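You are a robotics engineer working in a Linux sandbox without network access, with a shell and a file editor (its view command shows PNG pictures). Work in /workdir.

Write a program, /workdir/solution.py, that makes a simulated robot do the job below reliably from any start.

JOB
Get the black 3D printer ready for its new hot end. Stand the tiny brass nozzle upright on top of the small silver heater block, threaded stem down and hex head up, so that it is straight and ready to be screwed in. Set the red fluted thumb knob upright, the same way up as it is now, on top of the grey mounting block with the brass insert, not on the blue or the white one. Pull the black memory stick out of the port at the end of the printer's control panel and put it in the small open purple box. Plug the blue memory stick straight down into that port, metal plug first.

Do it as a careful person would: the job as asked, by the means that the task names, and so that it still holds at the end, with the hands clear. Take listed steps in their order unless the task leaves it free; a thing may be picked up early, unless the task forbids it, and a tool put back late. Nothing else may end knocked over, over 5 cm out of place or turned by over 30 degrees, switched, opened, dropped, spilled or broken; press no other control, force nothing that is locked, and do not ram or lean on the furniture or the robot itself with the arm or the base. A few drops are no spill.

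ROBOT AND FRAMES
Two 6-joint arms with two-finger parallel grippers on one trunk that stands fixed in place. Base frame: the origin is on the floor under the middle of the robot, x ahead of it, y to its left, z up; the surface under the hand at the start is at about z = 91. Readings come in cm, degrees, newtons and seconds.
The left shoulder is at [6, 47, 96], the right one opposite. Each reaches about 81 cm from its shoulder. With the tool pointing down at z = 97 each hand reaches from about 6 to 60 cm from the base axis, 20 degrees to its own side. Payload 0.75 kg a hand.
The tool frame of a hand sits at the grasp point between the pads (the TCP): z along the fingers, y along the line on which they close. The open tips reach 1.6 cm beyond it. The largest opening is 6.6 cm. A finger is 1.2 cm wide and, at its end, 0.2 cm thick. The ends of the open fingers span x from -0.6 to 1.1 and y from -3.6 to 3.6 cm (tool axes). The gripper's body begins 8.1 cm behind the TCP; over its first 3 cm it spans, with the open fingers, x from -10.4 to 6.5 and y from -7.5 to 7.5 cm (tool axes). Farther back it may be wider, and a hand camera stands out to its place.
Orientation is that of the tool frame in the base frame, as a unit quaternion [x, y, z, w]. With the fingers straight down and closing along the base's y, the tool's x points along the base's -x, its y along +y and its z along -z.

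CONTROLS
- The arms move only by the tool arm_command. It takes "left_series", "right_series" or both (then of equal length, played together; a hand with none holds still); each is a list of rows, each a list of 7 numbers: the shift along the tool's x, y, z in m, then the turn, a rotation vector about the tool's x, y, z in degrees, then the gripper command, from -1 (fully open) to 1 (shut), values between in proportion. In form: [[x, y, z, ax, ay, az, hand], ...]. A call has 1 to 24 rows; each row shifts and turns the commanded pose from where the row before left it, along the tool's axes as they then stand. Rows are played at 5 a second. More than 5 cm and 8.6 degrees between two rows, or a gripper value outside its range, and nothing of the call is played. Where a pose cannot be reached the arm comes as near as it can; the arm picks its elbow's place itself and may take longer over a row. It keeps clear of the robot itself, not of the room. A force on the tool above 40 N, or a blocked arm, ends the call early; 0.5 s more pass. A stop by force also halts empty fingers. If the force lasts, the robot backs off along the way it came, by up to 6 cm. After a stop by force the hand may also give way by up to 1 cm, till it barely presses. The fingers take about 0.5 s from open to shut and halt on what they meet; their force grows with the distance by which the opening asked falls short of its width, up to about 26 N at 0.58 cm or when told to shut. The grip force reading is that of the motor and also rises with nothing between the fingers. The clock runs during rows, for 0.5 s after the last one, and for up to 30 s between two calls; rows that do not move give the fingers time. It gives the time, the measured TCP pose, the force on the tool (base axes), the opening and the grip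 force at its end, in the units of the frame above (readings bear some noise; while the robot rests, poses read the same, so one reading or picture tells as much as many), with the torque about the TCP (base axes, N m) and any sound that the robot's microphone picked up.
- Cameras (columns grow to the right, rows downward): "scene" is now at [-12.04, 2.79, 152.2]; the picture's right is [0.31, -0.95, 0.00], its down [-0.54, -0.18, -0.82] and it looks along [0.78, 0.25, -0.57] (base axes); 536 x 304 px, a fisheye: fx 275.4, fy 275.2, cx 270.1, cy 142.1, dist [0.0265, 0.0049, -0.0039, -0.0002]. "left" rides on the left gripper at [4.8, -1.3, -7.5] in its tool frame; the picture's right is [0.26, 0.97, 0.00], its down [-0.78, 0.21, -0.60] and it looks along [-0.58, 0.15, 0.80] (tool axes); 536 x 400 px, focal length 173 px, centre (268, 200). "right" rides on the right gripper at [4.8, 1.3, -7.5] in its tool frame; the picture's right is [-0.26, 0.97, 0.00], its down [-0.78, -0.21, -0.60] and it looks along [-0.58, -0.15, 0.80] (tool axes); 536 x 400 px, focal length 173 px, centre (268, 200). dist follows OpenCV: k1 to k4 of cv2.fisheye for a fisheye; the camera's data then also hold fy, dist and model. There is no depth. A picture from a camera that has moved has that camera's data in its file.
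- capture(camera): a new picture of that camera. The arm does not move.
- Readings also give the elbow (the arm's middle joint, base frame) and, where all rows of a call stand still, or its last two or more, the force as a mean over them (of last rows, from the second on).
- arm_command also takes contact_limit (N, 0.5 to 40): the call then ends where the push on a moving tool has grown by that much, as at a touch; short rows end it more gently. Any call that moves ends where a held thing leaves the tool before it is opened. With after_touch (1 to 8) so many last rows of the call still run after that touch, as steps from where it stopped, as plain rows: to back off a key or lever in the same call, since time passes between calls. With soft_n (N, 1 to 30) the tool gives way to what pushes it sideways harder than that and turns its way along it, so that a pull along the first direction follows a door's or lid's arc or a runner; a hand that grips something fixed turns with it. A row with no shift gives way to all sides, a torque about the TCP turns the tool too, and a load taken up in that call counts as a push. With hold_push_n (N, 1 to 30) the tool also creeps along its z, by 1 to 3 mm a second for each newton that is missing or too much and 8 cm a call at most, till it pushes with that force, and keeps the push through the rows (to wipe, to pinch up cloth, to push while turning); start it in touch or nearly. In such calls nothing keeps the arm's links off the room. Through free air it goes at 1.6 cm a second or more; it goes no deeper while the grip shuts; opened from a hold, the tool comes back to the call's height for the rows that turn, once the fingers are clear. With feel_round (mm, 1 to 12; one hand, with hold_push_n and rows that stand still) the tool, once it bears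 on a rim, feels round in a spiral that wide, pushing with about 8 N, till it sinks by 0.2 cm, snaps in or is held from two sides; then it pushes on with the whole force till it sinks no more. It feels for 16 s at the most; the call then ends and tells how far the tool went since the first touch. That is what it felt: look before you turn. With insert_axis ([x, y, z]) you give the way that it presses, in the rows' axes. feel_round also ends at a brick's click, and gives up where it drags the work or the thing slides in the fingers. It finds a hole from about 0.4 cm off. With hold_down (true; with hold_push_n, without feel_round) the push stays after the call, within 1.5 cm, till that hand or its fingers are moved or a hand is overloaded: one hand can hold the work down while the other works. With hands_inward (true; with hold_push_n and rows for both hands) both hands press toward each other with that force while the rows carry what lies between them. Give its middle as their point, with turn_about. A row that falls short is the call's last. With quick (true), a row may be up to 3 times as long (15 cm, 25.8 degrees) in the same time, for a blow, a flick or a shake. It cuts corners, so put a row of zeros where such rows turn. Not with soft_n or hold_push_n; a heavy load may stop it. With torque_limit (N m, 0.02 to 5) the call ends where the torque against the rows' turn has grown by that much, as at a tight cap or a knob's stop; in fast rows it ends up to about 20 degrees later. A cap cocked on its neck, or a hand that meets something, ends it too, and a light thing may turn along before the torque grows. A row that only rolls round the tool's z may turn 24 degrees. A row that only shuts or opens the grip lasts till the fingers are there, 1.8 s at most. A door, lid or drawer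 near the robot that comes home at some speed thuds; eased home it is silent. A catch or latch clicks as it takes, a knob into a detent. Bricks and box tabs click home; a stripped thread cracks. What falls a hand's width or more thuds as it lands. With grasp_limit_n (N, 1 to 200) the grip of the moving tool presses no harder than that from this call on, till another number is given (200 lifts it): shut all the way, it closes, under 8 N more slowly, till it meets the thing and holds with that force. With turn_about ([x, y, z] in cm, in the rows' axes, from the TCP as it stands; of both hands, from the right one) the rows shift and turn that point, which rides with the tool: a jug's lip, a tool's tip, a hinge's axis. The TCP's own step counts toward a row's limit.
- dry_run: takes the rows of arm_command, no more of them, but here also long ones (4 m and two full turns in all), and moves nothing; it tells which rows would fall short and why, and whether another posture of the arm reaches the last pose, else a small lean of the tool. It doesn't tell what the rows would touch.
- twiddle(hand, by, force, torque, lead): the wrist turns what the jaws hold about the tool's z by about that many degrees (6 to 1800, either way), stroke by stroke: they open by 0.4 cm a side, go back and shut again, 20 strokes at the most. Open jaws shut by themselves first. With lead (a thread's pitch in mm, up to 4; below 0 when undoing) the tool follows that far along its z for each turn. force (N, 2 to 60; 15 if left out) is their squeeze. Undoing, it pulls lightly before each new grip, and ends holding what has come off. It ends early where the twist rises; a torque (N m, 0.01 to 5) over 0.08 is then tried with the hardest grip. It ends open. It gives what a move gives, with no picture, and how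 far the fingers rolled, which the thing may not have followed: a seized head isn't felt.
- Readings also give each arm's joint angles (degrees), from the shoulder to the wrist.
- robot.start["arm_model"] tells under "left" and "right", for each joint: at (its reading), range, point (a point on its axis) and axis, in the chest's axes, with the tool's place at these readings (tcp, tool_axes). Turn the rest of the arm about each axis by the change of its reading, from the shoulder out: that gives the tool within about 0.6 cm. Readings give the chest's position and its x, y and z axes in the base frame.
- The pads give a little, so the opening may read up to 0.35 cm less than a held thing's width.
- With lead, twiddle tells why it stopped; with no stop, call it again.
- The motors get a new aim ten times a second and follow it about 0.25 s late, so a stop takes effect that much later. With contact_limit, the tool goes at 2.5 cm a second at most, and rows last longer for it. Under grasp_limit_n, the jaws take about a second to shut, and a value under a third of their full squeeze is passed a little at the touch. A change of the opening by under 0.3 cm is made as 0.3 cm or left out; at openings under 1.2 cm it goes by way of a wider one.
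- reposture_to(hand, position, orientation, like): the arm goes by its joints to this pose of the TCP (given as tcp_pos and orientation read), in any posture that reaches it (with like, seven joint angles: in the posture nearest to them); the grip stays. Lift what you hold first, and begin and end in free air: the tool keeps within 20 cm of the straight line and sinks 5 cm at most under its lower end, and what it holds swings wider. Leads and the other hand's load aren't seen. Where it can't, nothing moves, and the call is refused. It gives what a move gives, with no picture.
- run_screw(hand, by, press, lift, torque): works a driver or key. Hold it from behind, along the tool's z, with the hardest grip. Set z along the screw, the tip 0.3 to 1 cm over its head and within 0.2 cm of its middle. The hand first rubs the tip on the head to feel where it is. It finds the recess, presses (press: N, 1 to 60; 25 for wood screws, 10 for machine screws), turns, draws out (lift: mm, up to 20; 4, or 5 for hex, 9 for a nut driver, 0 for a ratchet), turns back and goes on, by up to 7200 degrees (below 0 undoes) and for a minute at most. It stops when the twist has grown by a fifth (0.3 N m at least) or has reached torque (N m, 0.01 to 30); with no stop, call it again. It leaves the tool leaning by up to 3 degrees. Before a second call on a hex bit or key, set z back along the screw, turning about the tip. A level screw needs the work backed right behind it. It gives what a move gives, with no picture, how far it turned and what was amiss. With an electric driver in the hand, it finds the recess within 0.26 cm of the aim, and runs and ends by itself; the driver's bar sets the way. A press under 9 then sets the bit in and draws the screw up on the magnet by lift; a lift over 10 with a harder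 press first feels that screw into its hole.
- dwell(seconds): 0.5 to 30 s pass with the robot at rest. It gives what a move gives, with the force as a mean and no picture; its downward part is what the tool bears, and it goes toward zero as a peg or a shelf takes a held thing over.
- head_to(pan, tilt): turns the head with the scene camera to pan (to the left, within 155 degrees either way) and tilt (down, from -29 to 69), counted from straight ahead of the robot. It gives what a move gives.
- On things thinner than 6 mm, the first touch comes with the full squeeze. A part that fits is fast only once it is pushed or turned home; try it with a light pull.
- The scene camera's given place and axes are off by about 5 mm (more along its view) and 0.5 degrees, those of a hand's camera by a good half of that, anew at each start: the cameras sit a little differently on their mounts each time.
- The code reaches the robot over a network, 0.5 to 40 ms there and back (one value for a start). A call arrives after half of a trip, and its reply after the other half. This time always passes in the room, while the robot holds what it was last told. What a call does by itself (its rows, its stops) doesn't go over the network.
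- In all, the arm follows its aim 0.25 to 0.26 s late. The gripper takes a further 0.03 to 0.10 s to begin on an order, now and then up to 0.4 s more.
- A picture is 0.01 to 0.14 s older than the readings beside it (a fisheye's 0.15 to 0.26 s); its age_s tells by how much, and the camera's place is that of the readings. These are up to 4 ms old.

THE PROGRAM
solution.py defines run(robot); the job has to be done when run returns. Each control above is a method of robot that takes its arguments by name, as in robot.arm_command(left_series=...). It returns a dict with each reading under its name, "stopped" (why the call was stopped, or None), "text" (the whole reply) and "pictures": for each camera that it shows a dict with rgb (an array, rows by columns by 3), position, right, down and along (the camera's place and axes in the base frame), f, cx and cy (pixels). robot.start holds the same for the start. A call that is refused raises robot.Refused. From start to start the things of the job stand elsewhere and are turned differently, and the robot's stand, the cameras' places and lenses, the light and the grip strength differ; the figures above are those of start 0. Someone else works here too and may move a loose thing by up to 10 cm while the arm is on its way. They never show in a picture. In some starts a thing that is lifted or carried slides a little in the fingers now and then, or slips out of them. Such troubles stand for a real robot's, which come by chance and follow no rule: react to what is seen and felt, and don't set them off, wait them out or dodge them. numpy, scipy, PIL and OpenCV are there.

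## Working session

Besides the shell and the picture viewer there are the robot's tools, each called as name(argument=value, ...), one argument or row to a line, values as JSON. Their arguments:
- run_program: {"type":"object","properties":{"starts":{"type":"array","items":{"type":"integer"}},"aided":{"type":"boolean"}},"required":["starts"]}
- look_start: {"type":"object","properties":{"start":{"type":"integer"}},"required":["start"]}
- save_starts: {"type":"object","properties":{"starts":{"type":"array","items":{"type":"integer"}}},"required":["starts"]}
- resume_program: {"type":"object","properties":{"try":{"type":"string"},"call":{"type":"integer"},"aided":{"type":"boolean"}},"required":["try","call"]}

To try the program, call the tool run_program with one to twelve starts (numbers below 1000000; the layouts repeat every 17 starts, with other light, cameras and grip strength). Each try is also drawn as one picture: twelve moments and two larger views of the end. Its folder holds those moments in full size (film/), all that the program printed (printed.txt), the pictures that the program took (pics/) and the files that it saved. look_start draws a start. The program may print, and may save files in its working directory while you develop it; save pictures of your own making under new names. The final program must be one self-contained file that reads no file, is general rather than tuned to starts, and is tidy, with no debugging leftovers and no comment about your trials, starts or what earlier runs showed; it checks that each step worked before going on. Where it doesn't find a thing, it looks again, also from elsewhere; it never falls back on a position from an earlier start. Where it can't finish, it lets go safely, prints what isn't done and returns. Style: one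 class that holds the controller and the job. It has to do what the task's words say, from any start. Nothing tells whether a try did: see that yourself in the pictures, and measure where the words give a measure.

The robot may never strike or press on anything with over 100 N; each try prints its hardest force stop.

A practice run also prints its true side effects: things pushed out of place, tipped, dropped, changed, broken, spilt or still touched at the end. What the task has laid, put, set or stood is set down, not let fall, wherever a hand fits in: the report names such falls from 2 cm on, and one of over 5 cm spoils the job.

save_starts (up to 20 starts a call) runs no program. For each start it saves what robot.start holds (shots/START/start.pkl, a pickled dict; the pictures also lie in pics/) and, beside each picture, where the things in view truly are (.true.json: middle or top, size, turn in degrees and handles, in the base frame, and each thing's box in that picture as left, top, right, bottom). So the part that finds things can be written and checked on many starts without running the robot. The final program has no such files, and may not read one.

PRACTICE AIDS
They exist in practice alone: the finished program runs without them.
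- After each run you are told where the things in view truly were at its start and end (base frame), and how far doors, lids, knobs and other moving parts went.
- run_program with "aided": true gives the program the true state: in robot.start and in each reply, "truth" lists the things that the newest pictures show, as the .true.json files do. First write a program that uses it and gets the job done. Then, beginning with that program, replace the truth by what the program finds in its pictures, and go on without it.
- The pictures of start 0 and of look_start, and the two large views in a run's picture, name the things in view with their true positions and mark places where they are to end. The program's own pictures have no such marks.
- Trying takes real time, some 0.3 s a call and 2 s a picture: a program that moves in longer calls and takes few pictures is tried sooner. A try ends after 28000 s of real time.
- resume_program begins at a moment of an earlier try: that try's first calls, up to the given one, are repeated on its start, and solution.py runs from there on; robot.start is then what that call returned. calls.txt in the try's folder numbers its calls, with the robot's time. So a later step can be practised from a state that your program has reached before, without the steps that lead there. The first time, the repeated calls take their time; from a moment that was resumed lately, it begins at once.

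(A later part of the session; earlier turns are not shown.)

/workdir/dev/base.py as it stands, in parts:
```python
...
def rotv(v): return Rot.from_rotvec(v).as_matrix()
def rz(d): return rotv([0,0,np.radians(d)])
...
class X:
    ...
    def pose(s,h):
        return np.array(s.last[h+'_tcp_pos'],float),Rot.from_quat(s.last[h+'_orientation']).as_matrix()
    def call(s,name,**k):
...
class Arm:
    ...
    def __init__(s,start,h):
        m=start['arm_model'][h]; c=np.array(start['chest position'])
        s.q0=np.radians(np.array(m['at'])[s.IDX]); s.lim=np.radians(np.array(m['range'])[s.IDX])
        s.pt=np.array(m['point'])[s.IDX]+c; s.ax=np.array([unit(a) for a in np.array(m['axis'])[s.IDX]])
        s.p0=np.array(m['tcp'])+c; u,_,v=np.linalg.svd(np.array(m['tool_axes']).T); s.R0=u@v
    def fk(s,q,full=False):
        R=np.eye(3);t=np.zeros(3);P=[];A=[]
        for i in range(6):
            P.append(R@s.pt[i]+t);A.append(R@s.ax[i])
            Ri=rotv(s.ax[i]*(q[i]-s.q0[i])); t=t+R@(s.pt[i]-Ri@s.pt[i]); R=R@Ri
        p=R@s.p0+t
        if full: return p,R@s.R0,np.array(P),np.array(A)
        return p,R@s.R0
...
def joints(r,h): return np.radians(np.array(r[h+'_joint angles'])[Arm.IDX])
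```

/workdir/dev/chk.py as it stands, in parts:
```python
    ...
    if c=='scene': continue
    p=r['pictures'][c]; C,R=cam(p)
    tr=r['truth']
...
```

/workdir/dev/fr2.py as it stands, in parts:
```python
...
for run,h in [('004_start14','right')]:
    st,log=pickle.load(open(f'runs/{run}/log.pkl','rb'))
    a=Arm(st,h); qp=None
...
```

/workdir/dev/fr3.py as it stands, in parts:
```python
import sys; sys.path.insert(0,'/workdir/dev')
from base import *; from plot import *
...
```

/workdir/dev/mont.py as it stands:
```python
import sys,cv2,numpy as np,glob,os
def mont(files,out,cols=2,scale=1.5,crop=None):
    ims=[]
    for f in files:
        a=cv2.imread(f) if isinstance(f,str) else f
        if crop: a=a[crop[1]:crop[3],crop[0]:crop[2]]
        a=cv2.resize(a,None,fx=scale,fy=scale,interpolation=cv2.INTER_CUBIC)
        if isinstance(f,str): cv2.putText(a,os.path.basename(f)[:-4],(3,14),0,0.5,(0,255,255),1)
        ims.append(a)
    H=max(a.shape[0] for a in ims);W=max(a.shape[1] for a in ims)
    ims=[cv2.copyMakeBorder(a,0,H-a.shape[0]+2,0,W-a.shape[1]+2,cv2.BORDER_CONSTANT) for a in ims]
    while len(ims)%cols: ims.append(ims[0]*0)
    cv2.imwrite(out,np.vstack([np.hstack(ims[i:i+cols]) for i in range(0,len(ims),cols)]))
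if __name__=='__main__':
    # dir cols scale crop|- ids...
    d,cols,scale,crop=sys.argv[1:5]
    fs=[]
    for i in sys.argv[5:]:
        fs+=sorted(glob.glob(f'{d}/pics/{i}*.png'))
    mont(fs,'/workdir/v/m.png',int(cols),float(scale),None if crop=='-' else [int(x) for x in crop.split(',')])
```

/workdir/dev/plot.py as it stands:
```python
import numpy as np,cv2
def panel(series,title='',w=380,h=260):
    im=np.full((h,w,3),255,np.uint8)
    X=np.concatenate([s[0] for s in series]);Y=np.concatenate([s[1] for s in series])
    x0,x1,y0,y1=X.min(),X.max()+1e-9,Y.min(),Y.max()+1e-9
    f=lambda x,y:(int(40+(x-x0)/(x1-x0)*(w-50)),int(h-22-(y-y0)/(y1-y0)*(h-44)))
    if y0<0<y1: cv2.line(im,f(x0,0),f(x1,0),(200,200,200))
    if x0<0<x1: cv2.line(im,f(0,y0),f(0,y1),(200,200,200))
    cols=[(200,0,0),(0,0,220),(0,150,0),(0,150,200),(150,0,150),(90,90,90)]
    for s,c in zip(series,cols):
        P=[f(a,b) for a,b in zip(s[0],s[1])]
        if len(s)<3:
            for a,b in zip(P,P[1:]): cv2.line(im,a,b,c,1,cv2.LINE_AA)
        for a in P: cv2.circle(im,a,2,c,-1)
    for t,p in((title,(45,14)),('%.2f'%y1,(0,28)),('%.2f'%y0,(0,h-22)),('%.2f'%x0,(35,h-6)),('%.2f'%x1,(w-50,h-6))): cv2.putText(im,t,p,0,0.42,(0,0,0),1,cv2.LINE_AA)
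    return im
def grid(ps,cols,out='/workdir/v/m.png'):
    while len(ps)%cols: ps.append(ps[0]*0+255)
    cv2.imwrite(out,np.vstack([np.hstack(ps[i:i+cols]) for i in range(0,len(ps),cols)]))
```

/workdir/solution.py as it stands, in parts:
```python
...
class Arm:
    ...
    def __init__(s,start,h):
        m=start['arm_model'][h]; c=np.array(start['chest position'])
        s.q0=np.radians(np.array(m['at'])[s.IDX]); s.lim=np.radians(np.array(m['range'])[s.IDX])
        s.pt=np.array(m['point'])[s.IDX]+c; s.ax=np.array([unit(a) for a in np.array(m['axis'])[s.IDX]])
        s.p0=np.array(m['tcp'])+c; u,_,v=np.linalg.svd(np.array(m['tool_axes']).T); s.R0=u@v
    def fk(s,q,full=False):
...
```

View /workdir/v/m.png

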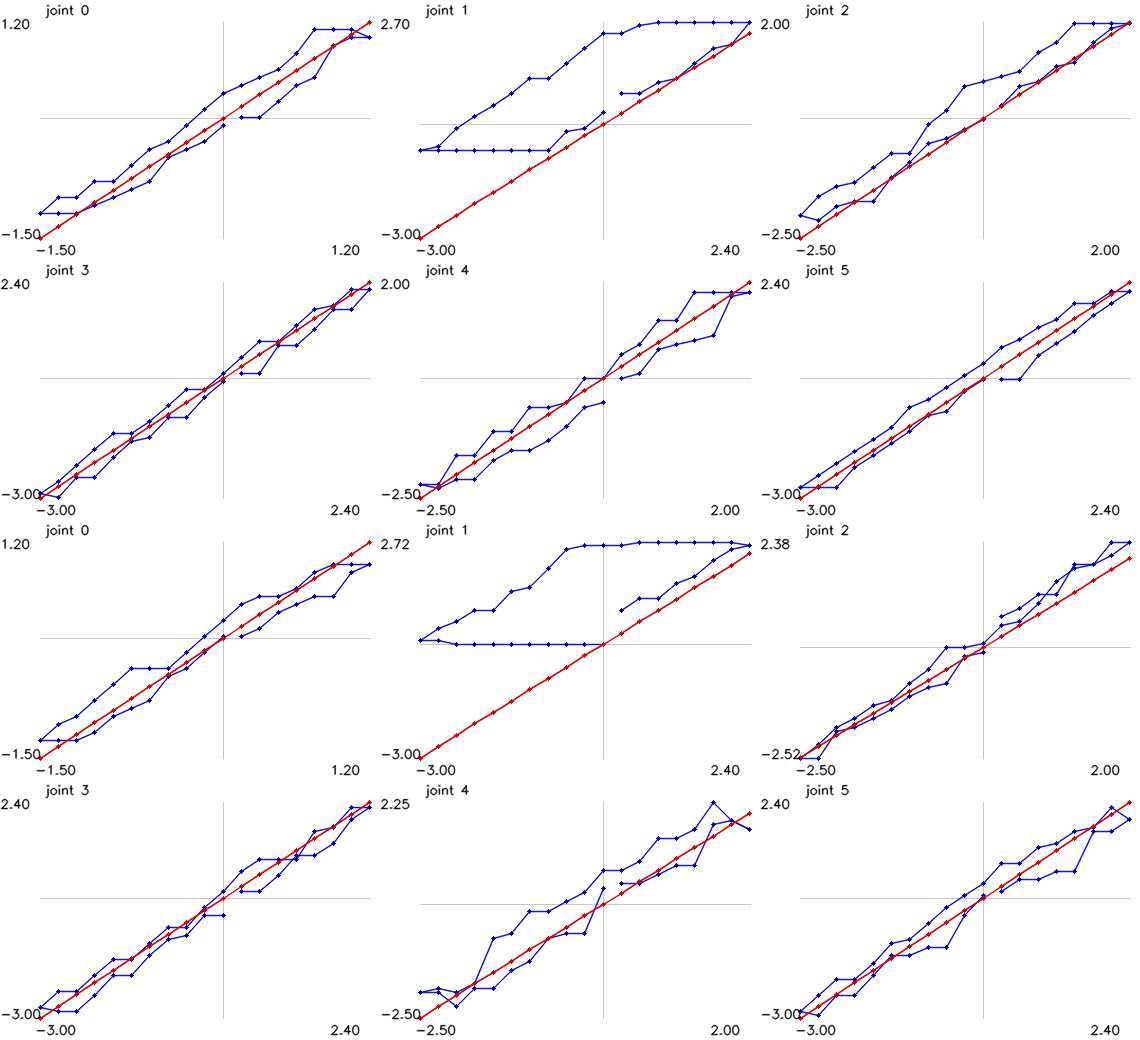

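```bash
cd /workdir
cat > dev/kin1.py <<'E'
import sys; sys.path.insert(0,'/workdir/dev')
from base import *; from plot import *
from scipy.optimize import least_squares
np.set_printoptions(linewidth=200,suppress=True,precision=2)
def prism(xy,z0,z1): xy=np.asarray(xy,float); return np.vstack([np.c_[xy,np.full(len(xy),z)] for z in(z0,z1)])
def ngon(r,n=16,ph=0): t=np.arange(n)*2*np.pi/n+ph; return np.c_[r*np.cos(t),r*np.sin(t)]
def rrect(a,b,r): return np.vstack([np.c_[sx*(a/2-r)+sx*r*np.cos(t),sy*(b/2-r)+sy*r*np.sin(t)] for sx in(1,-1) for sy in(1,-1) for t in [np.linspace(0,np.pi/2,4)]])
def things(st,log):
    d={t['name']:t for t in st['truth']}
    for e in log:
        for t in e[2].get('truth',[]): d[t['name']]=t
    return d
def models(d):
    M={}
    def put(n,parts,yaw=None):
        t=d[n]; M[n]=[p@rz(t['yaw'] if yaw is None else yaw).T+[t['centre'][0],t['centre'][1],91] for p in parts]
    put('red fluted knob',[prism(ngon(1.82),0,1.0),prism(ngon(.85),1,2)])
    put('purple project box',[prism(rrect(7.2,5.2,.6),0,2.6)])
    put('blue memory stick',[prism(rrect(1.75,4.0,.15)+[0,-.6],0.03,.87)])
    put('blue mounting block',[prism(rrect(4.4,3.2,.5),0,1.95)])
    put('brass nozzle',[prism(ngon(.27),0,1.2),np.vstack([prism(ngon(.44),1.1,1.55),[[0,0,2]]])])
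    P=np.array(d['printer one stick port']['top'])
    for n,o in (('stop',(7.5,3.3,-2.4)),('start',(11.5,2.5,-1.8))):
        M[n]=[prism(ngon(.6),0,.3)@rotv([-np.radians(37),0,0]).T+P+o]
    return M
def masks(rgb):
    a=cv2.GaussianBlur(rgb.astype(np.float32),(0,0),0.7)
    g=a.sum(2); tb=np.median(a[:170][g[:170]>np.percentile(g[:170],50)],0); a=a/tb
    r,g,b=a[...,0],a[...,1],a[...,2]
    return {'red fluted knob':(r>1.6*g+.05)&(r>1.5*b),'purple project box':(b>1.35*g+.03)&(r>1.05*g),
      'blue memory stick':(b>1.45*r+.05)&(g>r*1.05),'blue mounting block':(b>1.45*r+.05),'brass nozzle':(r>1.45*b+.04)&(g>1.25*b)&(r<1.7*g),
      'stop':(r>1.35*g+.05)&(g>1.15*b),'start':(g>1.25*r+.03)&(g>1.1*b)},a
def proj(X,C,R): q=(X-C)@R; return q[:,:2]/q[:,2:]*173.2+[267.5,199.5],q[:,2]
def centroid(parts,C,R):
    hs=[cv2.convexHull(proj(p,C,R)[0].astype(np.float32)) for p in parts]
    ms=[cv2.moments(h) for h in hs]; s=np.array([[m['m00'],m['m10'],m['m01']] for m in ms]).sum(0)
    if len(hs)>1:
        ar,h=cv2.intersectConvexConvex(hs[0],hs[1])
        if ar>0: m=cv2.moments(h); s-=[m['m00'],m['m10'],m['m01']]
    return s[1:]/s[0],s[0]
def load(run):
    st,log=pickle.load(open(f'runs/{run}/log.pkl','rb')); M=models(things(st,log)); V=[]; qp=None
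    for e in log:
        r=e[2]
        if e[0]!='capture': last=r; continue
        h=e[1]['camera']
        if h=='scene': continue
        p=r['pictures'][h]; C=p['position']; R=np.array([p['right'],p['down'],p['along']]).T
        ms,a=masks(p['rgb']); dark=(a.max(2)<.45)&(np.ptp(a,axis=2)<.06); n,lab,stt,_=cv2.connectedComponentsWithStats(cv2.erode(dark.astype(np.uint8),np.ones((3,3))))
        fing=cv2.dilate(np.isin(lab,[lab[330,40],lab[380,480]]).astype(np.uint8)*(lab>0),np.ones((7,7)))>0
        obs=[]
        for k,parts in M.items():
            u,z=proj(np.vstack(parts),C,R)
            if z.min()<2 or u.min()<8 or u[:,0].max()>528 or u[:,1].max()>380: continue
            c,ar=centroid(parts,C,R)
            n,lab,stt,cen=cv2.connectedComponentsWithStats(cv2.morphologyEx(ms[k].astype(np.uint8),cv2.MORPH_CLOSE,np.ones((3,3))))
            for i in range(1,n):
                if np.linalg.norm(cen[i]-c)<35 and .7<stt[i,4]/ar<1.45 and ar>12:
                    if k not in('stop','start') and (fing&(lab==i)).any(): continue
                    x,y,w,hh=stt[i,:4]
                    if x<1 or y<1 or x+w>535: continue
                    if k in('stop','start') and not .8<stt[i,4]/ar<1.45: continue
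                    obs.append((k,cen[i],stt[i,4]/ar))
        q=joints(last,h)
        V.append(dict(C=C,R=R,obs=obs,q=q,p=np.array(last[h+'_tcp_pos']),Rt=Rot.from_quat(last[h+'_orientation']).as_matrix(),dq=q-qp if qp is not None else q*0,rgb=p['rgb'])); qp=q
    return Arm(st,h),M,V
if __name__=='__main__':
  for run in sys.argv[1:]:
    a,M,V=load(run); print(run)
    for v in V[::2]:
        if len(v['obs'])<4: continue
        def f(x): 
            C=v['C']+x[:3];R=rotv(x[3:]/57.3)@v['R']
            return np.concatenate([centroid(M[k],C,R)[0]-c for k,c,_ in v['obs']])
        s=least_squares(f,np.zeros(6)+1e-2,diff_step=None,x_scale=1,jac=lambda x:np.array([(f(x+e*.03)-f(x-e*.03))/.06 for e in np.eye(6)]).T,loss='soft_l1')
        dR=rotv(s.x[3:]/57.3); dp=v['C']+s.x[:3]+dR@(v['p']-v['C'])-v['p']
        print(len(v['obs']),'tcp err',dp,'rot(world)',s.x[3:],'rot(tool)',v['Rt'].T@s.x[3:],'rms %.2f'%s.fun.std(),np.degrees(v['q']).round())
E
python3 dev/kin1.py 004_start0 004_start14 004_start7
```

```text
004_start0
004_start14
004_start7
4 tcp err [-0.48  0.01  0.25] rot(world) [-1.05  0.89 -3.87] rot(tool) [3.21 0.85 2.42] rms 0.23 [ 58.  14.  86. -35.  63.  68.]
4 tcp err [-0.17  0.17  1.11] rot(world) [-1.72  0.2  -1.7 ] rot(tool) [ 1.89 -1.23  0.88] rms 0.15 [ 45.  -1. 105.   5.  47. -10.]
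4 tcp err [-0.24 -0.23  0.47] rot(world) [-1.51 -1.44 -2.42] rot(tool) [-0.37 -1.97  2.48] rms 0.06 [ 45.  31.  57.   2.  85. -21.]
4 tcp err [-0.07 -0.44  0.51] rot(world) [-0.29 -0.24 -3.31] rot(tool) [-1.93  0.12  2.72] rms 0.26 [  37.    4.   89.  -27.   75. -113.]
```

```bash
cd /workdir; python3 - <<'E'
import sys; sys.path.insert(0,'dev')
from kin1 import *; from mont import mont
a,M,V=load('004_start0'); ims=[]
print([len(v['obs']) for v in V])
for v in V[1::8]:
    im=v['rgb'][:,:,::-1].copy()
    for k,parts in M.items():
        for p in parts:
            u,z=proj(p,v['C'],v['R'])
            if z.min()>1: cv2.polylines(im,[cv2.convexHull(u.round().astype(np.int32))],True,(0,255,0))
    for k,c,r in v['obs']: cv2.circle(im,tuple(int(x) for x in c),2,(0,255,255),-1)
    ims.append(im)
mont(ims,'v/m.png',3,1)
E
```

```text
[2, 2, 1, 0, 0, 0, 3, 1, 2, 2, 1, 4, 1, 1, 2, 0, 1, 3, 2, 2, 3, 1, 0, 2, 0, 3, 2, 2, 2, 0, 2, 3, 2, 1, 0, 1, 1, 1, 2, 0, 2, 2, 2, 0, 1, 4, 2]
```

View /workdir/v/m.png

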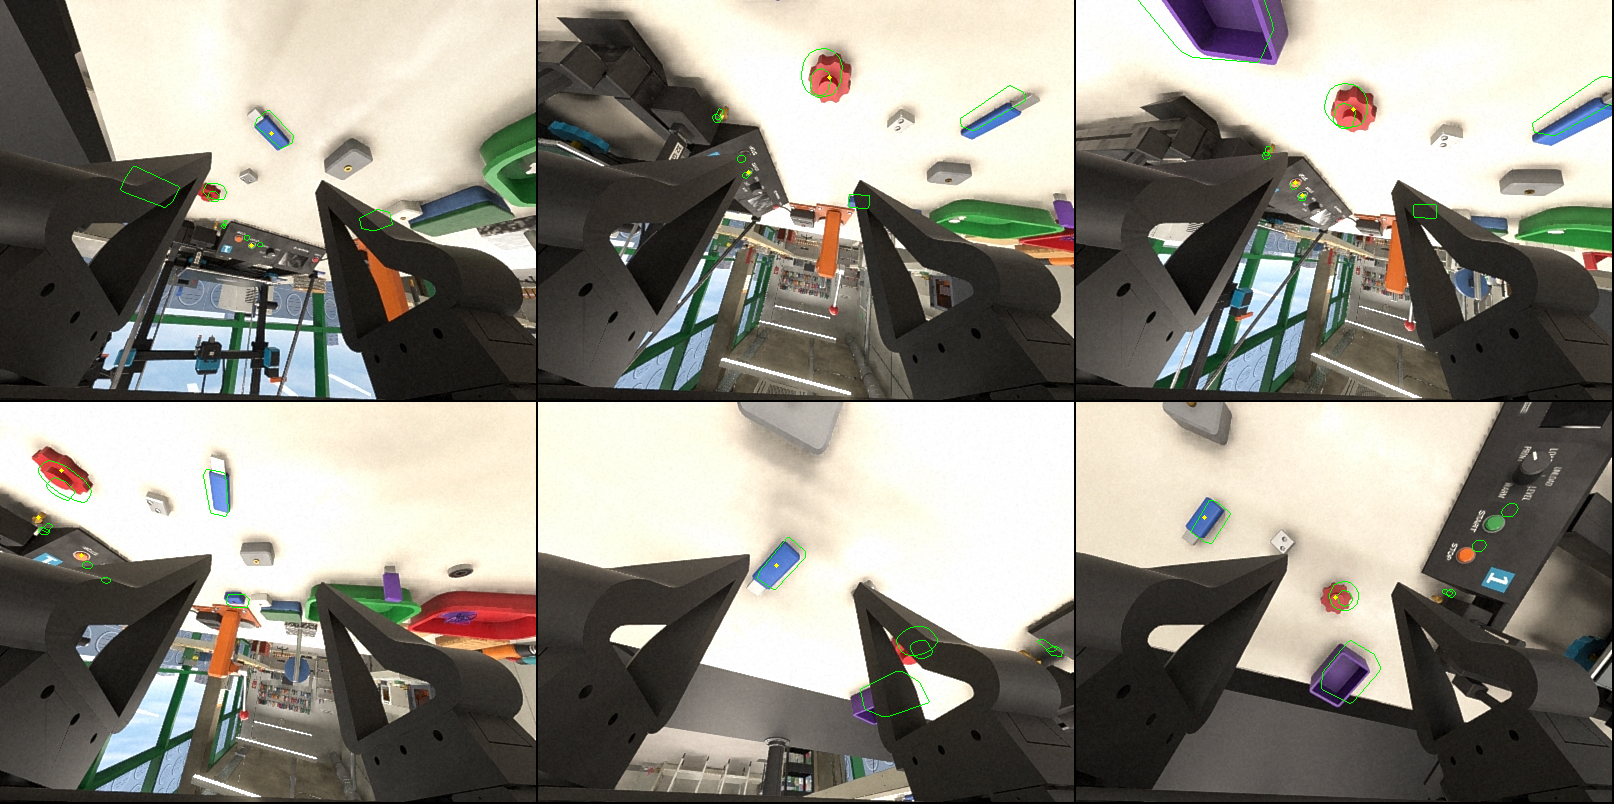

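```bash
cd /workdir; cat > dev/kin2.py <<'E'
import sys; sys.path.insert(0,'/workdir/dev')
from kin1 import *
def grav(a,q):
    p,R,P,A=a.fk(q,True)
    pts=[(0.5*(P[1]+P[2]),2,.8),(0.5*(P[2]+P[4]),3,.75),(p-R[:,2]*11.5-R[:,0]*1.5,6,.95)]
    return np.array([sum(-m*9.81*np.cross(A[j],x-P[j])[2]/100 for x,k,m in pts if j<k) for j in range(6)])
for run in sys.argv[1:]:
    a,M,V=load(run); print(run,sum(len(v['obs']) for v in V))
    for v in V:
        v['g']=grav(a,v['q']); v['fk']=a.fk(v['q']); v['cl']=v['Rt'].T@(v['C']-v['p']); v['Rl']=v['Rt'].T@v['R']
    names=['off']*6+['mt']*3+['mr']*3+['sag']*6+['bl']*6+['sg']*6+['base']*6
    sig={'off':3,'mt':.3,'mr':.3,'sag':1,'bl':1,'sg':1,'base':1}
    def pose(x,v):
        q=v['q']+np.radians(x[:6]+x[12:18]*v['g']+x[18:24]*np.sign(v['dq'])+x[24:30]*np.tanh(v['g']/.05))
        p,R=a.fk(q); dR=R@v['fk'][1].T; p=v['p']+p-v['fk'][0]; R=dR@v['Rt']
        B=rotv(x[33:36]/57.3); p=B@(p-a.pt[1])+a.pt[1]+x[30:33]; R=B@R
        return p+R@(v['cl']+x[6:9]),R@rotv(x[9:12]/57.3)@v['Rl'],p,R
    def res(x): return np.concatenate([centroid(M[k],*pose(x,v)[:2])[0]-c for v in V for k,c,_ in v['obs']])
    for use in (['off','mt','mr'],['off','mt','mr','sag'],['off','mt','mr','sag','bl'],['off','mt','mr','sag','sg'],['off','mt','mr','sag','sg','bl','base']):
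        I=np.array([n in use for n in names]); S=np.array([sig[n] for n in names])[I]
        def full(y): x=np.zeros(36);x[I]=y;return x
        f=lambda y:np.r_[res(full(y)),y/S*.5]
        s=least_squares(f,np.zeros(I.sum()),jac=lambda y:(lambda f0:np.array([(f(y+e*.03)-f0)/.03 for e in np.eye(len(y))]).T)(f(y)),loss='cauchy',max_nfev=15,f_scale=1.5)
        r=res(full(s.x)); print(use,'med %.2f p90 %.2f'%(np.median(abs(r)),np.percentile(abs(r),90)))
        x=full(s.x); print('    ',{n:x[[m==n for m in names]].round(2).tolist() for n in use})
E
python3 dev/kin2.py 004_start0 004_start14 004_start7
```

```text
004_start0 71
['off', 'mt', 'mr'] med 0.44 p90 1.03
     {'off': [0.54, -0.3, 0.69, -0.75, -1.37, 3.63], 'mt': [0.3, 0.01, -0.17], 'mr': [0.09, 0.25, -0.04]}
['off', 'mt', 'mr', 'sag'] med 0.36 p90 0.96
     {'off': [0.56, -0.88, 0.79, -0.78, -1.43, 3.61], 'mt': [0.27, 0.04, -0.06], 'mr': [0.11, 0.31, -0.05], 'sag': [-0.0, 0.05, 0.02, 0.41, 0.03, 0.0]}
['off', 'mt', 'mr', 'sag', 'bl'] med 0.34 p90 0.89
     {'off': [0.55, -0.8, 0.79, -0.77, -1.37, 3.7], 'mt': [0.29, 0.04, -0.07], 'mr': [0.1, 0.29, 0.03], 'sag': [0.0, 0.04, 0.01, 0.46, -0.04, 0.0], 'bl': [0.02, 0.01, -0.0, 0.03, -0.02, -0.02]}
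['off', 'mt', 'mr', 'sag', 'sg'] med 0.32 p90 0.88
     {'off': [0.55, -0.53, 0.43, -0.77, -1.44, 3.01], 'mt': [0.25, -0.02, -0.04], 'mr': [0.11, 0.32, -0.66], 'sag': [0.0, 0.05, 0.03, 0.62, -0.04, -0.0], 'sg': [-0.0, -0.37, 0.3, -0.06, 0.03, -0.09]}
['off', 'mt', 'mr', 'sag', 'sg', 'bl', 'base'] med 0.20 p90 0.55
     {'off': [0.09, 0.37, 0.43, -0.85, -1.47, 3.18], 'mt': [0.25, 0.05, -0.03], 'mr': [0.18, 0.35, -0.26], 'sag': [-0.0, 0.01, -0.05, 0.47, 0.26, 0.0], 'sg': [-0.0, 0.04, 0.05, -0.01, 0.02, 0.05], 'bl': [-0.0, 0.01, 0.01, 0.01, 0.0, -0.01], 'base': [-0.57, -0.21, -0.06, -0.08, -0.9, -0.01]}
004_start14 52
['off', 'mt', 'mr'] med 0.33 p90 0.81
     {'off': [0.11, 0.22, -0.06, -0.23, -0.06, -2.89], 'mt': [0.33, -0.03, -0.37], 'mr': [-0.05, -0.06, -0.01]}
['off', 'mt', 'mr', 'sag'] med 0.29 p90 0.81
     {'off': [0.1, 0.26, 0.06, -0.2, -0.03, -2.88], 'mt': [0.32, -0.04, -0.32], 'mr': [-0.09, -0.08, -0.01], 'sag': [0.0, -0.01, -0.03, 0.26, 0.13, -0.0]}
['off', 'mt', 'mr', 'sag', 'bl'] med 0.30 p90 0.63
     {'off': [0.08, 0.08, 0.64, -0.16, -0.18, -2.89], 'mt': [0.31, -0.05, -0.3], 'mr': [-0.1, -0.09, -0.02], 'sag': [-0.0, -0.0, -0.13, 0.23, 0.29, 0.0], 'bl': [0.01, -0.06, -0.06, -0.03, -0.0, -0.04]}
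['off', 'mt', 'mr', 'sag', 'sg'] med 0.30 p90 0.83
     {'off': [0.09, 0.23, 0.03, -0.19, -0.03, -2.89], 'mt': [0.33, -0.04, -0.31], 'mr': [-0.08, -0.1, -0.01], 'sag': [0.0, -0.01, -0.03, 0.38, 0.12, -0.01], 'sg': [0.0, 0.03, 0.0, -0.03, 0.01, -0.09]}
['off', 'mt', 'mr', 'sag', 'sg', 'bl', 'base'] med 0.18 p90 0.48
     {'off': [-0.01, 0.18, -0.63, -0.17, 0.01, -2.87], 'mt': [0.26, -0.1, -0.43], 'mr': [-0.24, 0.08, -0.01], 'sag': [-0.0, -0.02, 0.08, 0.2, -0.05, 0.02], 'sg': [0.0, 0.02, -0.07, -0.06, 0.02, 0.34], 'bl': [0.0, -0.05, -0.03, 0.02, 0.0, -0.06], 'base': [-0.14, -0.05, -0.26, -0.26, -0.09, 0.05]}
004_start7 92
['off', 'mt', 'mr'] med 0.54 p90 1.40
     {'off': [0.09, -0.74, 1.17, 0.7, -2.26, -2.47], 'mt': [0.26, -0.04, -0.34], 'mr': [-0.17, -0.27, 0.02]}
['off', 'mt', 'mr', 'sag'] med 0.43 p90 1.10
     {'off': [0.06, -1.6, 1.24, 0.72, -2.32, -2.58], 'mt': [0.25, -0.02, -0.22], 'mr': [-0.16, -0.22, 0.04], 'sag': [0.0, 0.08, 0.04, 0.33, -0.14, 0.03]}
['off', 'mt', 'mr', 'sag', 'bl'] med 0.35 p90 0.88
     {'off': [0.03, -1.54, 1.57, 0.75, -2.34, -2.68], 'mt': [0.24, -0.05, -0.21], 'mr': [-0.19, -0.24, -0.03], 'sag': [-0.0, 0.07, -0.04, 0.46, 0.16, 0.04], 'bl': [0.04, -0.06, -0.07, 0.03, -0.0, 0.01]}
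['off', 'mt', 'mr', 'sag', 'sg'] med 0.42 p90 1.06
     {'off': [0.06, -1.49, 1.08, 0.73, -2.35, -2.58], 'mt': [0.24, -0.03, -0.21], 'mr': [-0.16, -0.2, 0.04], 'sag': [0.0, 0.09, 0.06, 0.45, -0.15, 0.03], 'sg': [-0.0, -0.16, 0.12, -0.03, 0.02, 0.54]}
['off', 'mt', 'mr', 'sag', 'sg', 'bl', 'base'] med 0.23 p90 0.61
     {'off': [-0.32, 0.62, 0.18, 0.66, -2.47, -2.76], 'mt': [0.17, -0.04, -0.18], 'mr': [-0.12, -0.08, 0.02], 'sag': [-0.0, 0.01, 0.09, 0.37, 0.23, 0.01], 'sg': [-0.0, 0.07, 0.02, 0.01, 0.05, 0.19], 'bl': [0.01, -0.01, -0.01, 0.02, 0.02, 0.0], 'base': [-0.54, 0.04, 0.09, -0.69, -0.87, -0.06]}
```

```bash
cd /workdir
mkdir -p dev/src; cat > dev/src/10_geometry.py <<'E'
# ---------------------------------------------------------------- geometry

X, Y, Z = np.eye(3)
DEG = np.pi / 180


def shift(x=0.0, y=0.0, z=0.0):
    pose = np.eye(4)
    pose[:3, 3] = x, y, z
    return pose


def turn(axis, angle):
    """Rotation (or a stack of them) about the x, y or z axis."""
    angle = np.asarray(angle, float)
    i, j = {"x": (1, 2), "y": (2, 0), "z": (0, 1)}[axis]
    pose = np.tile(np.eye(4), angle.shape + (1, 1))
    pose[..., i, i] = pose[..., j, j] = np.cos(angle)
    pose[..., j, i] = np.sin(angle)
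    pose[..., i, j] = -np.sin(angle)
    return pose


def frame(rotation, position):
    pose = np.eye(4)
    pose[:3, :3], pose[:3, 3] = rotation, position
    return pose


def invert(pose):
    return np.linalg.inv(pose)


def apply(pose, points):
    return np.asarray(points) @ np.swapaxes(pose[..., :3, :3], -1, -2) + (
        pose[:3, 3] if pose.ndim == 2 else pose[..., None, :3, 3])


def from_twist(twist):
    """The pose given by a shift and a rotation vector."""
    return frame(cv2.Rodrigues(np.array(twist[3:], float))[0], twist[:3])


def to_twist(pose):
    return np.r_[pose[:3, 3], Rotation.from_matrix(pose[:3, :3]).as_rotvec()]


def pose_error(pose, goal):
    """Shift and rotation vector that lead from pose to goal, in base axes."""
    return np.r_[goal[:3, 3] - pose[:3, 3], to_twist(goal @ invert(pose))[3:]]


def nudge(pose, step):
    """Shift a pose and turn it about its own origin, in base axes."""
    return frame(from_twist(step)[:3, :3] @ pose[:3, :3], pose[:3, 3] + step[:3])


def norm(vectors):
    return np.linalg.norm(vectors, axis=-1)


def solid(points, paint=None):
    """A convex body. Its paint says how its outline shows in a picture."""
    points = np.asarray(points, float)
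    hull = ConvexHull(points)
    planes, face = np.unique(hull.equations.round(5) + 0.0, axis=0, return_inverse=True)
    face = face.ravel()
    edges = np.array([(*np.delete(corners, k), face[i], face[j])
                      for i, corners in enumerate(hull.simplices)
                      for k, j in enumerate(hull.neighbors[i]) if j > i and face[i] != face[j]])
    middle = (points.min(0) + points.max(0)) / 2
    return SimpleNamespace(points=points, planes=planes, ends=edges[:, :2], faces=edges[:, 2:],
                           middle=middle, radius=norm(points - middle).max(), paint=paint)


def moved(shape, pose):
    """A shape (a list of solids) put at a pose."""
    return [SimpleNamespace(**{**vars(part), "points": apply(pose, part.points),
                               "planes": part.planes @ invert(pose), "middle": apply(pose, part.middle)})
            for part in shape]


def prism(outline, bottom, top):
    return np.array([(x, y, z) for z in (bottom, top) for x, y in outline])


def polygon(radius, sides=16, phase=0.0):
    angles = phase + np.arange(sides) * 2 * np.pi / sides
    return radius * np.c_[np.cos(angles), np.sin(angles)]


def rounded(length, width, radius):
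    arc = polygon(radius, 12)[:4] + (length / 2 - radius, width / 2 - radius)
    return np.vstack([arc * sign for sign in ((1, 1), (-1, 1), (-1, -1), (1, -1))])


def block(xs, ys, zs):
    return np.array(list(itertools.product(xs, ys, zs)), float)


def distance(shape, points, limit=10.0):
    """Lower bound of each point's distance from a shape (negative inside), up to a limit."""
    result = np.full(len(points), limit)
    low, high = points.min(0), points.max(0)
    for part in shape:
        near, far = part.points.min(0) - limit, part.points.max(0) + limit
        if (near < high).all() and (far > low).all():
            close = np.flatnonzero(((points > near) & (points < far)).all(1))
            gap = (part.planes[:, :3] @ points[close].T + part.planes[:, 3:]).max(0, initial=-np.inf)
            result[close] = np.minimum(result[close], gap)
    return result


def crossing(part, eye, points, margin=0.0):
    """Where the ray from eye (0) through each point (1) enters a solid; inf if it misses."""
    start = part.planes[:, :3] @ eye + part.planes[:, 3] - margin
    rate = (points - eye) @ part.planes[:, :3].T
    reach = -start / np.where(np.abs(rate) < 1e-9, 1e-9, rate)
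    enter = np.where(rate <= -1e-9, reach, 0.0).max(1, initial=0.0)
    leave = np.where(rate > -1e-9, reach, np.inf).min(1)
    return np.where(enter < leave, enter, np.inf)


def hidden(shape, eye, points, margin=0.0):
    """Which points lie behind a shape, as seen from eye."""
    result = np.zeros(len(points), bool)
    rays = points - eye
    for part in shape:
        along = np.clip(rays @ (part.middle - eye) / (rays * rays).sum(1), 0, 1)
        if (norm(eye + along[:, None] * rays - part.middle) < part.radius + 2 * margin).any():
            result |= crossing(part, eye, points, margin) < 0.995
    return result


# ---------------------------------------------------------------- arm kinematics
# Joints are heading, shoulder, elbow, forearm roll, wrist pitch and tool roll,
# all zero with the arm straight up.

JOINT_AXES = "zyyzyz"


def link_frames(arm, joints):
    """Frames at the six joints and the tool frame, for one posture or a stack of them."""
    joints = np.asarray(joints, float)
    pose, frames = shift(*arm.shoulder), []
    for i, length in enumerate((0, arm.upper, arm.fore, 0, 0, arm.tool)):
        pose = pose @ turn(JOINT_AXES[i], joints[..., i])
        frames.append(pose)
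        pose = pose @ shift(z=length)
    return frames + [pose]


def forward(arm, joints):
    return link_frames(arm, joints)[-1]


def inverse(arm, pose):
    """Elbow-up joints for a tool pose or a stack of them; NaN where it is out of reach."""
    wrist = pose[..., :3, 3] - arm.tool * pose[..., :3, 2] - arm.shoulder
    heading = np.arctan2(wrist[..., 1], wrist[..., 0])
    bend = (norm(wrist) ** 2 - arm.upper ** 2 - arm.fore ** 2) / (2 * arm.upper * arm.fore)
    elbow = np.arccos(np.where(np.abs(bend) <= 1, bend, np.nan))
    shoulder = (np.arctan2(norm(wrist[..., :2]), wrist[..., 2])
                - np.arctan2(arm.fore * np.sin(elbow), arm.upper + arm.fore * np.cos(elbow)))
    rest = turn("y", -shoulder - elbow) @ turn("z", -heading) @ pose
    return np.stack([heading, shoulder, elbow, np.arctan2(rest[..., 1, 2], rest[..., 0, 2]),
                     np.arccos(np.clip(rest[..., 2, 2], -1, 1)),
                     np.arctan2(rest[..., 2, 1], -rest[..., 2, 0])], -1)


def joint_lines(frames):
    """A point on each joint's axis, and the axis."""
    return (np.array([pose[:3, 3] for pose in frames[:6]]),
            np.array([pose[:3, "xyz".index(axis)] for pose, axis in zip(frames, JOINT_AXES)]))


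def jacobian(arm, joints):
    frames = link_frames(arm, joints)
    points, axes = joint_lines(frames)
    return np.hstack([np.cross(axes, frames[-1][:3, 3] - points), axes]).T


def gravity_torques(arm, joints):
    """Rough torque (N m) of the arm's own weight about each joint."""
    frames = link_frames(arm, joints)
    points, axes = joint_lines(frames)
    weights = (((points[1] + points[2]) / 2, 2, 8.0), ((points[2] + points[4]) / 2, 3, 7.5),
               (apply(frames[-1], (-1.5, 0, -11.5)), 6, 9.5))
    return sum(-weight / 100 * np.cross(axes, place - points)[:, 2] * (np.arange(6) < count)
               for place, count, weight in weights)


def arm_geometry(start, hand):
    """Link lengths and joint limits from the robot's own arm model."""
    model, real = start["arm_model"][hand], [0, 1, 3, 4, 5, 6]
    points = np.array(model["point"])[real] + start["chest position"]
    tcp = np.add(model["tcp"], start["chest position"])
    arm = SimpleNamespace(hand=hand, shoulder=points[1], upper=norm(points[2] - points[1]),
                          fore=norm(points[4] - points[2]), tool=norm(tcp - points[4]))
    joints = inverse(arm, frame(np.transpose(model["tool_axes"]), tcp))
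    signs = np.sign((joint_lines(link_frames(arm, joints))[1] * np.array(model["axis"])[real]).sum(1))
    travel = (np.array(model["range"])[real] - np.array(model["at"])[real, None]) * DEG
    arm.limits = np.sort(joints[:, None] + signs[:, None] * travel, axis=1)
    return arm
E
cat > dev/src/00_head.py <<'E'
"""Ready the 3D printer for its new hot end.

Lengths are in cm and angles in radians. A pose is a 4 x 4 matrix in the base frame.
"""
import itertools
from types import SimpleNamespace

import cv2
import numpy as np
from scipy.spatial import ConvexHull
from scipy.spatial.transform import Rotation

E
cat > dev/lib.py <<'E'
import glob,os,pickle,sys,json
for _f in sorted(glob.glob('/workdir/dev/src/*.py')):
    if os.path.basename(_f)<'50': exec(compile(open(_f).read(),_f,'exec'))
_cls=[f for f in sorted(glob.glob('/workdir/dev/src/*.py')) if os.path.basename(f)>='50']
if _cls:
    open('/tmp/_cls.py','w').write(''.join(open(f).read() for f in _cls)); exec(compile(open('/tmp/_cls.py').read(),'/tmp/_cls.py','exec'))
np.set_printoptions(linewidth=200,suppress=True,precision=2)
sys.path.insert(0,'/workdir/dev')
from mont import mont
E
python3 - <<'E'
exec(open('/workdir/dev/lib.py').read())
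st,log=pickle.load(open('runs/004_start14/log.pkl','rb'))
for h in('left','right'):
    a=arm_geometry(st,h); print(a.shoulder,a.upper,a.fore,a.tool,(a.limits/DEG).tolist())
for e in log[2:20]:
    if e[0]=='arm_command':
        r=e[2]; T=frame(Rotation.from_quat(r['right_orientation']).as_matrix(),r['right_tcp_pos']); q=inverse(a,T); print(q/DEG,r['right_joint angles'],abs(forward(a,q)-T).max(), link_frames(a,q)[2][:3,3]-r['right_elbow'])
E
```

```text
[ 5.99 47.01 96.  ] 30.583794728581346 30.003783094803225 19.97042313021935 [[-175.01098082984603, 174.98901917015394], [-92.79054913714457, 81.20945086285545], [-9.202496992331442, 166.79750300766855], [-174.99860274629185, 175.00139725370815], [-105.05128396426305, 125.94871603573692], [-175.0548319306595, 174.9451680693405]]
[  5.99 -46.99  96.  ] 30.58122790209707 30.00200826611445 19.980452947818765 [[-174.98674426277142, 175.01325573722858], [-92.77560010542686, 81.22439989457314], [-9.241850213368043, 166.75814978663198], [-175.03146973975396, 174.96853026024604], [-105.01859961898349, 125.98140038101651], [-174.94510488053166, 175.05489511946834]]
[ 55.83  34.55  23.58  -0.08 122.38  55.56] [55.9, 23.3, 0.0, 34.9, -0.1, 122.4, 55.5] 5.329070518200751e-15 [ 0.04 -0.03 -0.02]
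[ 58.16  52.41  40.58 -24.79  46.08  34.79] [58.2, 41.2, 0.0, 51.7, -24.8, 46.2, 34.8] 1.4210854715202004e-14 [-0.03 -0.02  0.07]
[ 47.39  52.46  35.78 -16.64  59.68  28.29] [47.4, 41.3, 0.0, 46.9, -16.7, 59.8, 28.2] 1.4210854715202004e-14 [-0.   -0.05  0.03]
[41.95 47.55 35.82 -1.33 95.85 24.2 ] [42.0, 36.4, 0.0, 47.0, -1.3, 95.9, 24.2] 7.105427357601002e-15 [-0.03 -0.02  0.05]
[ 27.02  44.    49.57  44.72  63.76 -70.14] [27.0, 32.8, 0.0, 60.8, 44.7, 63.8, -70.1] 5.329070518200751e-15 [ 0.02 -0.03  0.01]
[ 36.57  24.55  74.29  11.3   47.59 -19.63] [36.6, 13.3, 0.0, 85.5, 11.2, 47.6, -19.6] 7.105427357601002e-15 [ 0.   -0.    0.03]
[61.21 31.17 60.86 -3.78 45.71  5.22] [61.2, 20.0, 0.0, 72.0, -3.9, 45.8, 5.3] 7.105427357601002e-15 [ 0.01 -0.03 -0.01]
[ 33.75  17.21  82.25  25.13  58.26 -51.02] [33.8, 6.0, 0.0, 93.4, 25.1, 58.4, -51.0] 7.105427357601002e-15 [0.01 0.04 0.02]
[ 34.32  24.23  72.8   35.14  64.6  -68.15] [34.3, 13.0, 0.0, 84.0, 35.0, 64.7, -68.1] 1.7763568394002505e-15 [-0.05 -0.01 -0.02]
[53.18 36.81 41.8   2.26 86.36 -9.43] [53.2, 25.5, 0.0, 53.1, 2.3, 86.3, -9.4] 3.552713678800501e-15 [-0.01 -0.02 -0.03]
```

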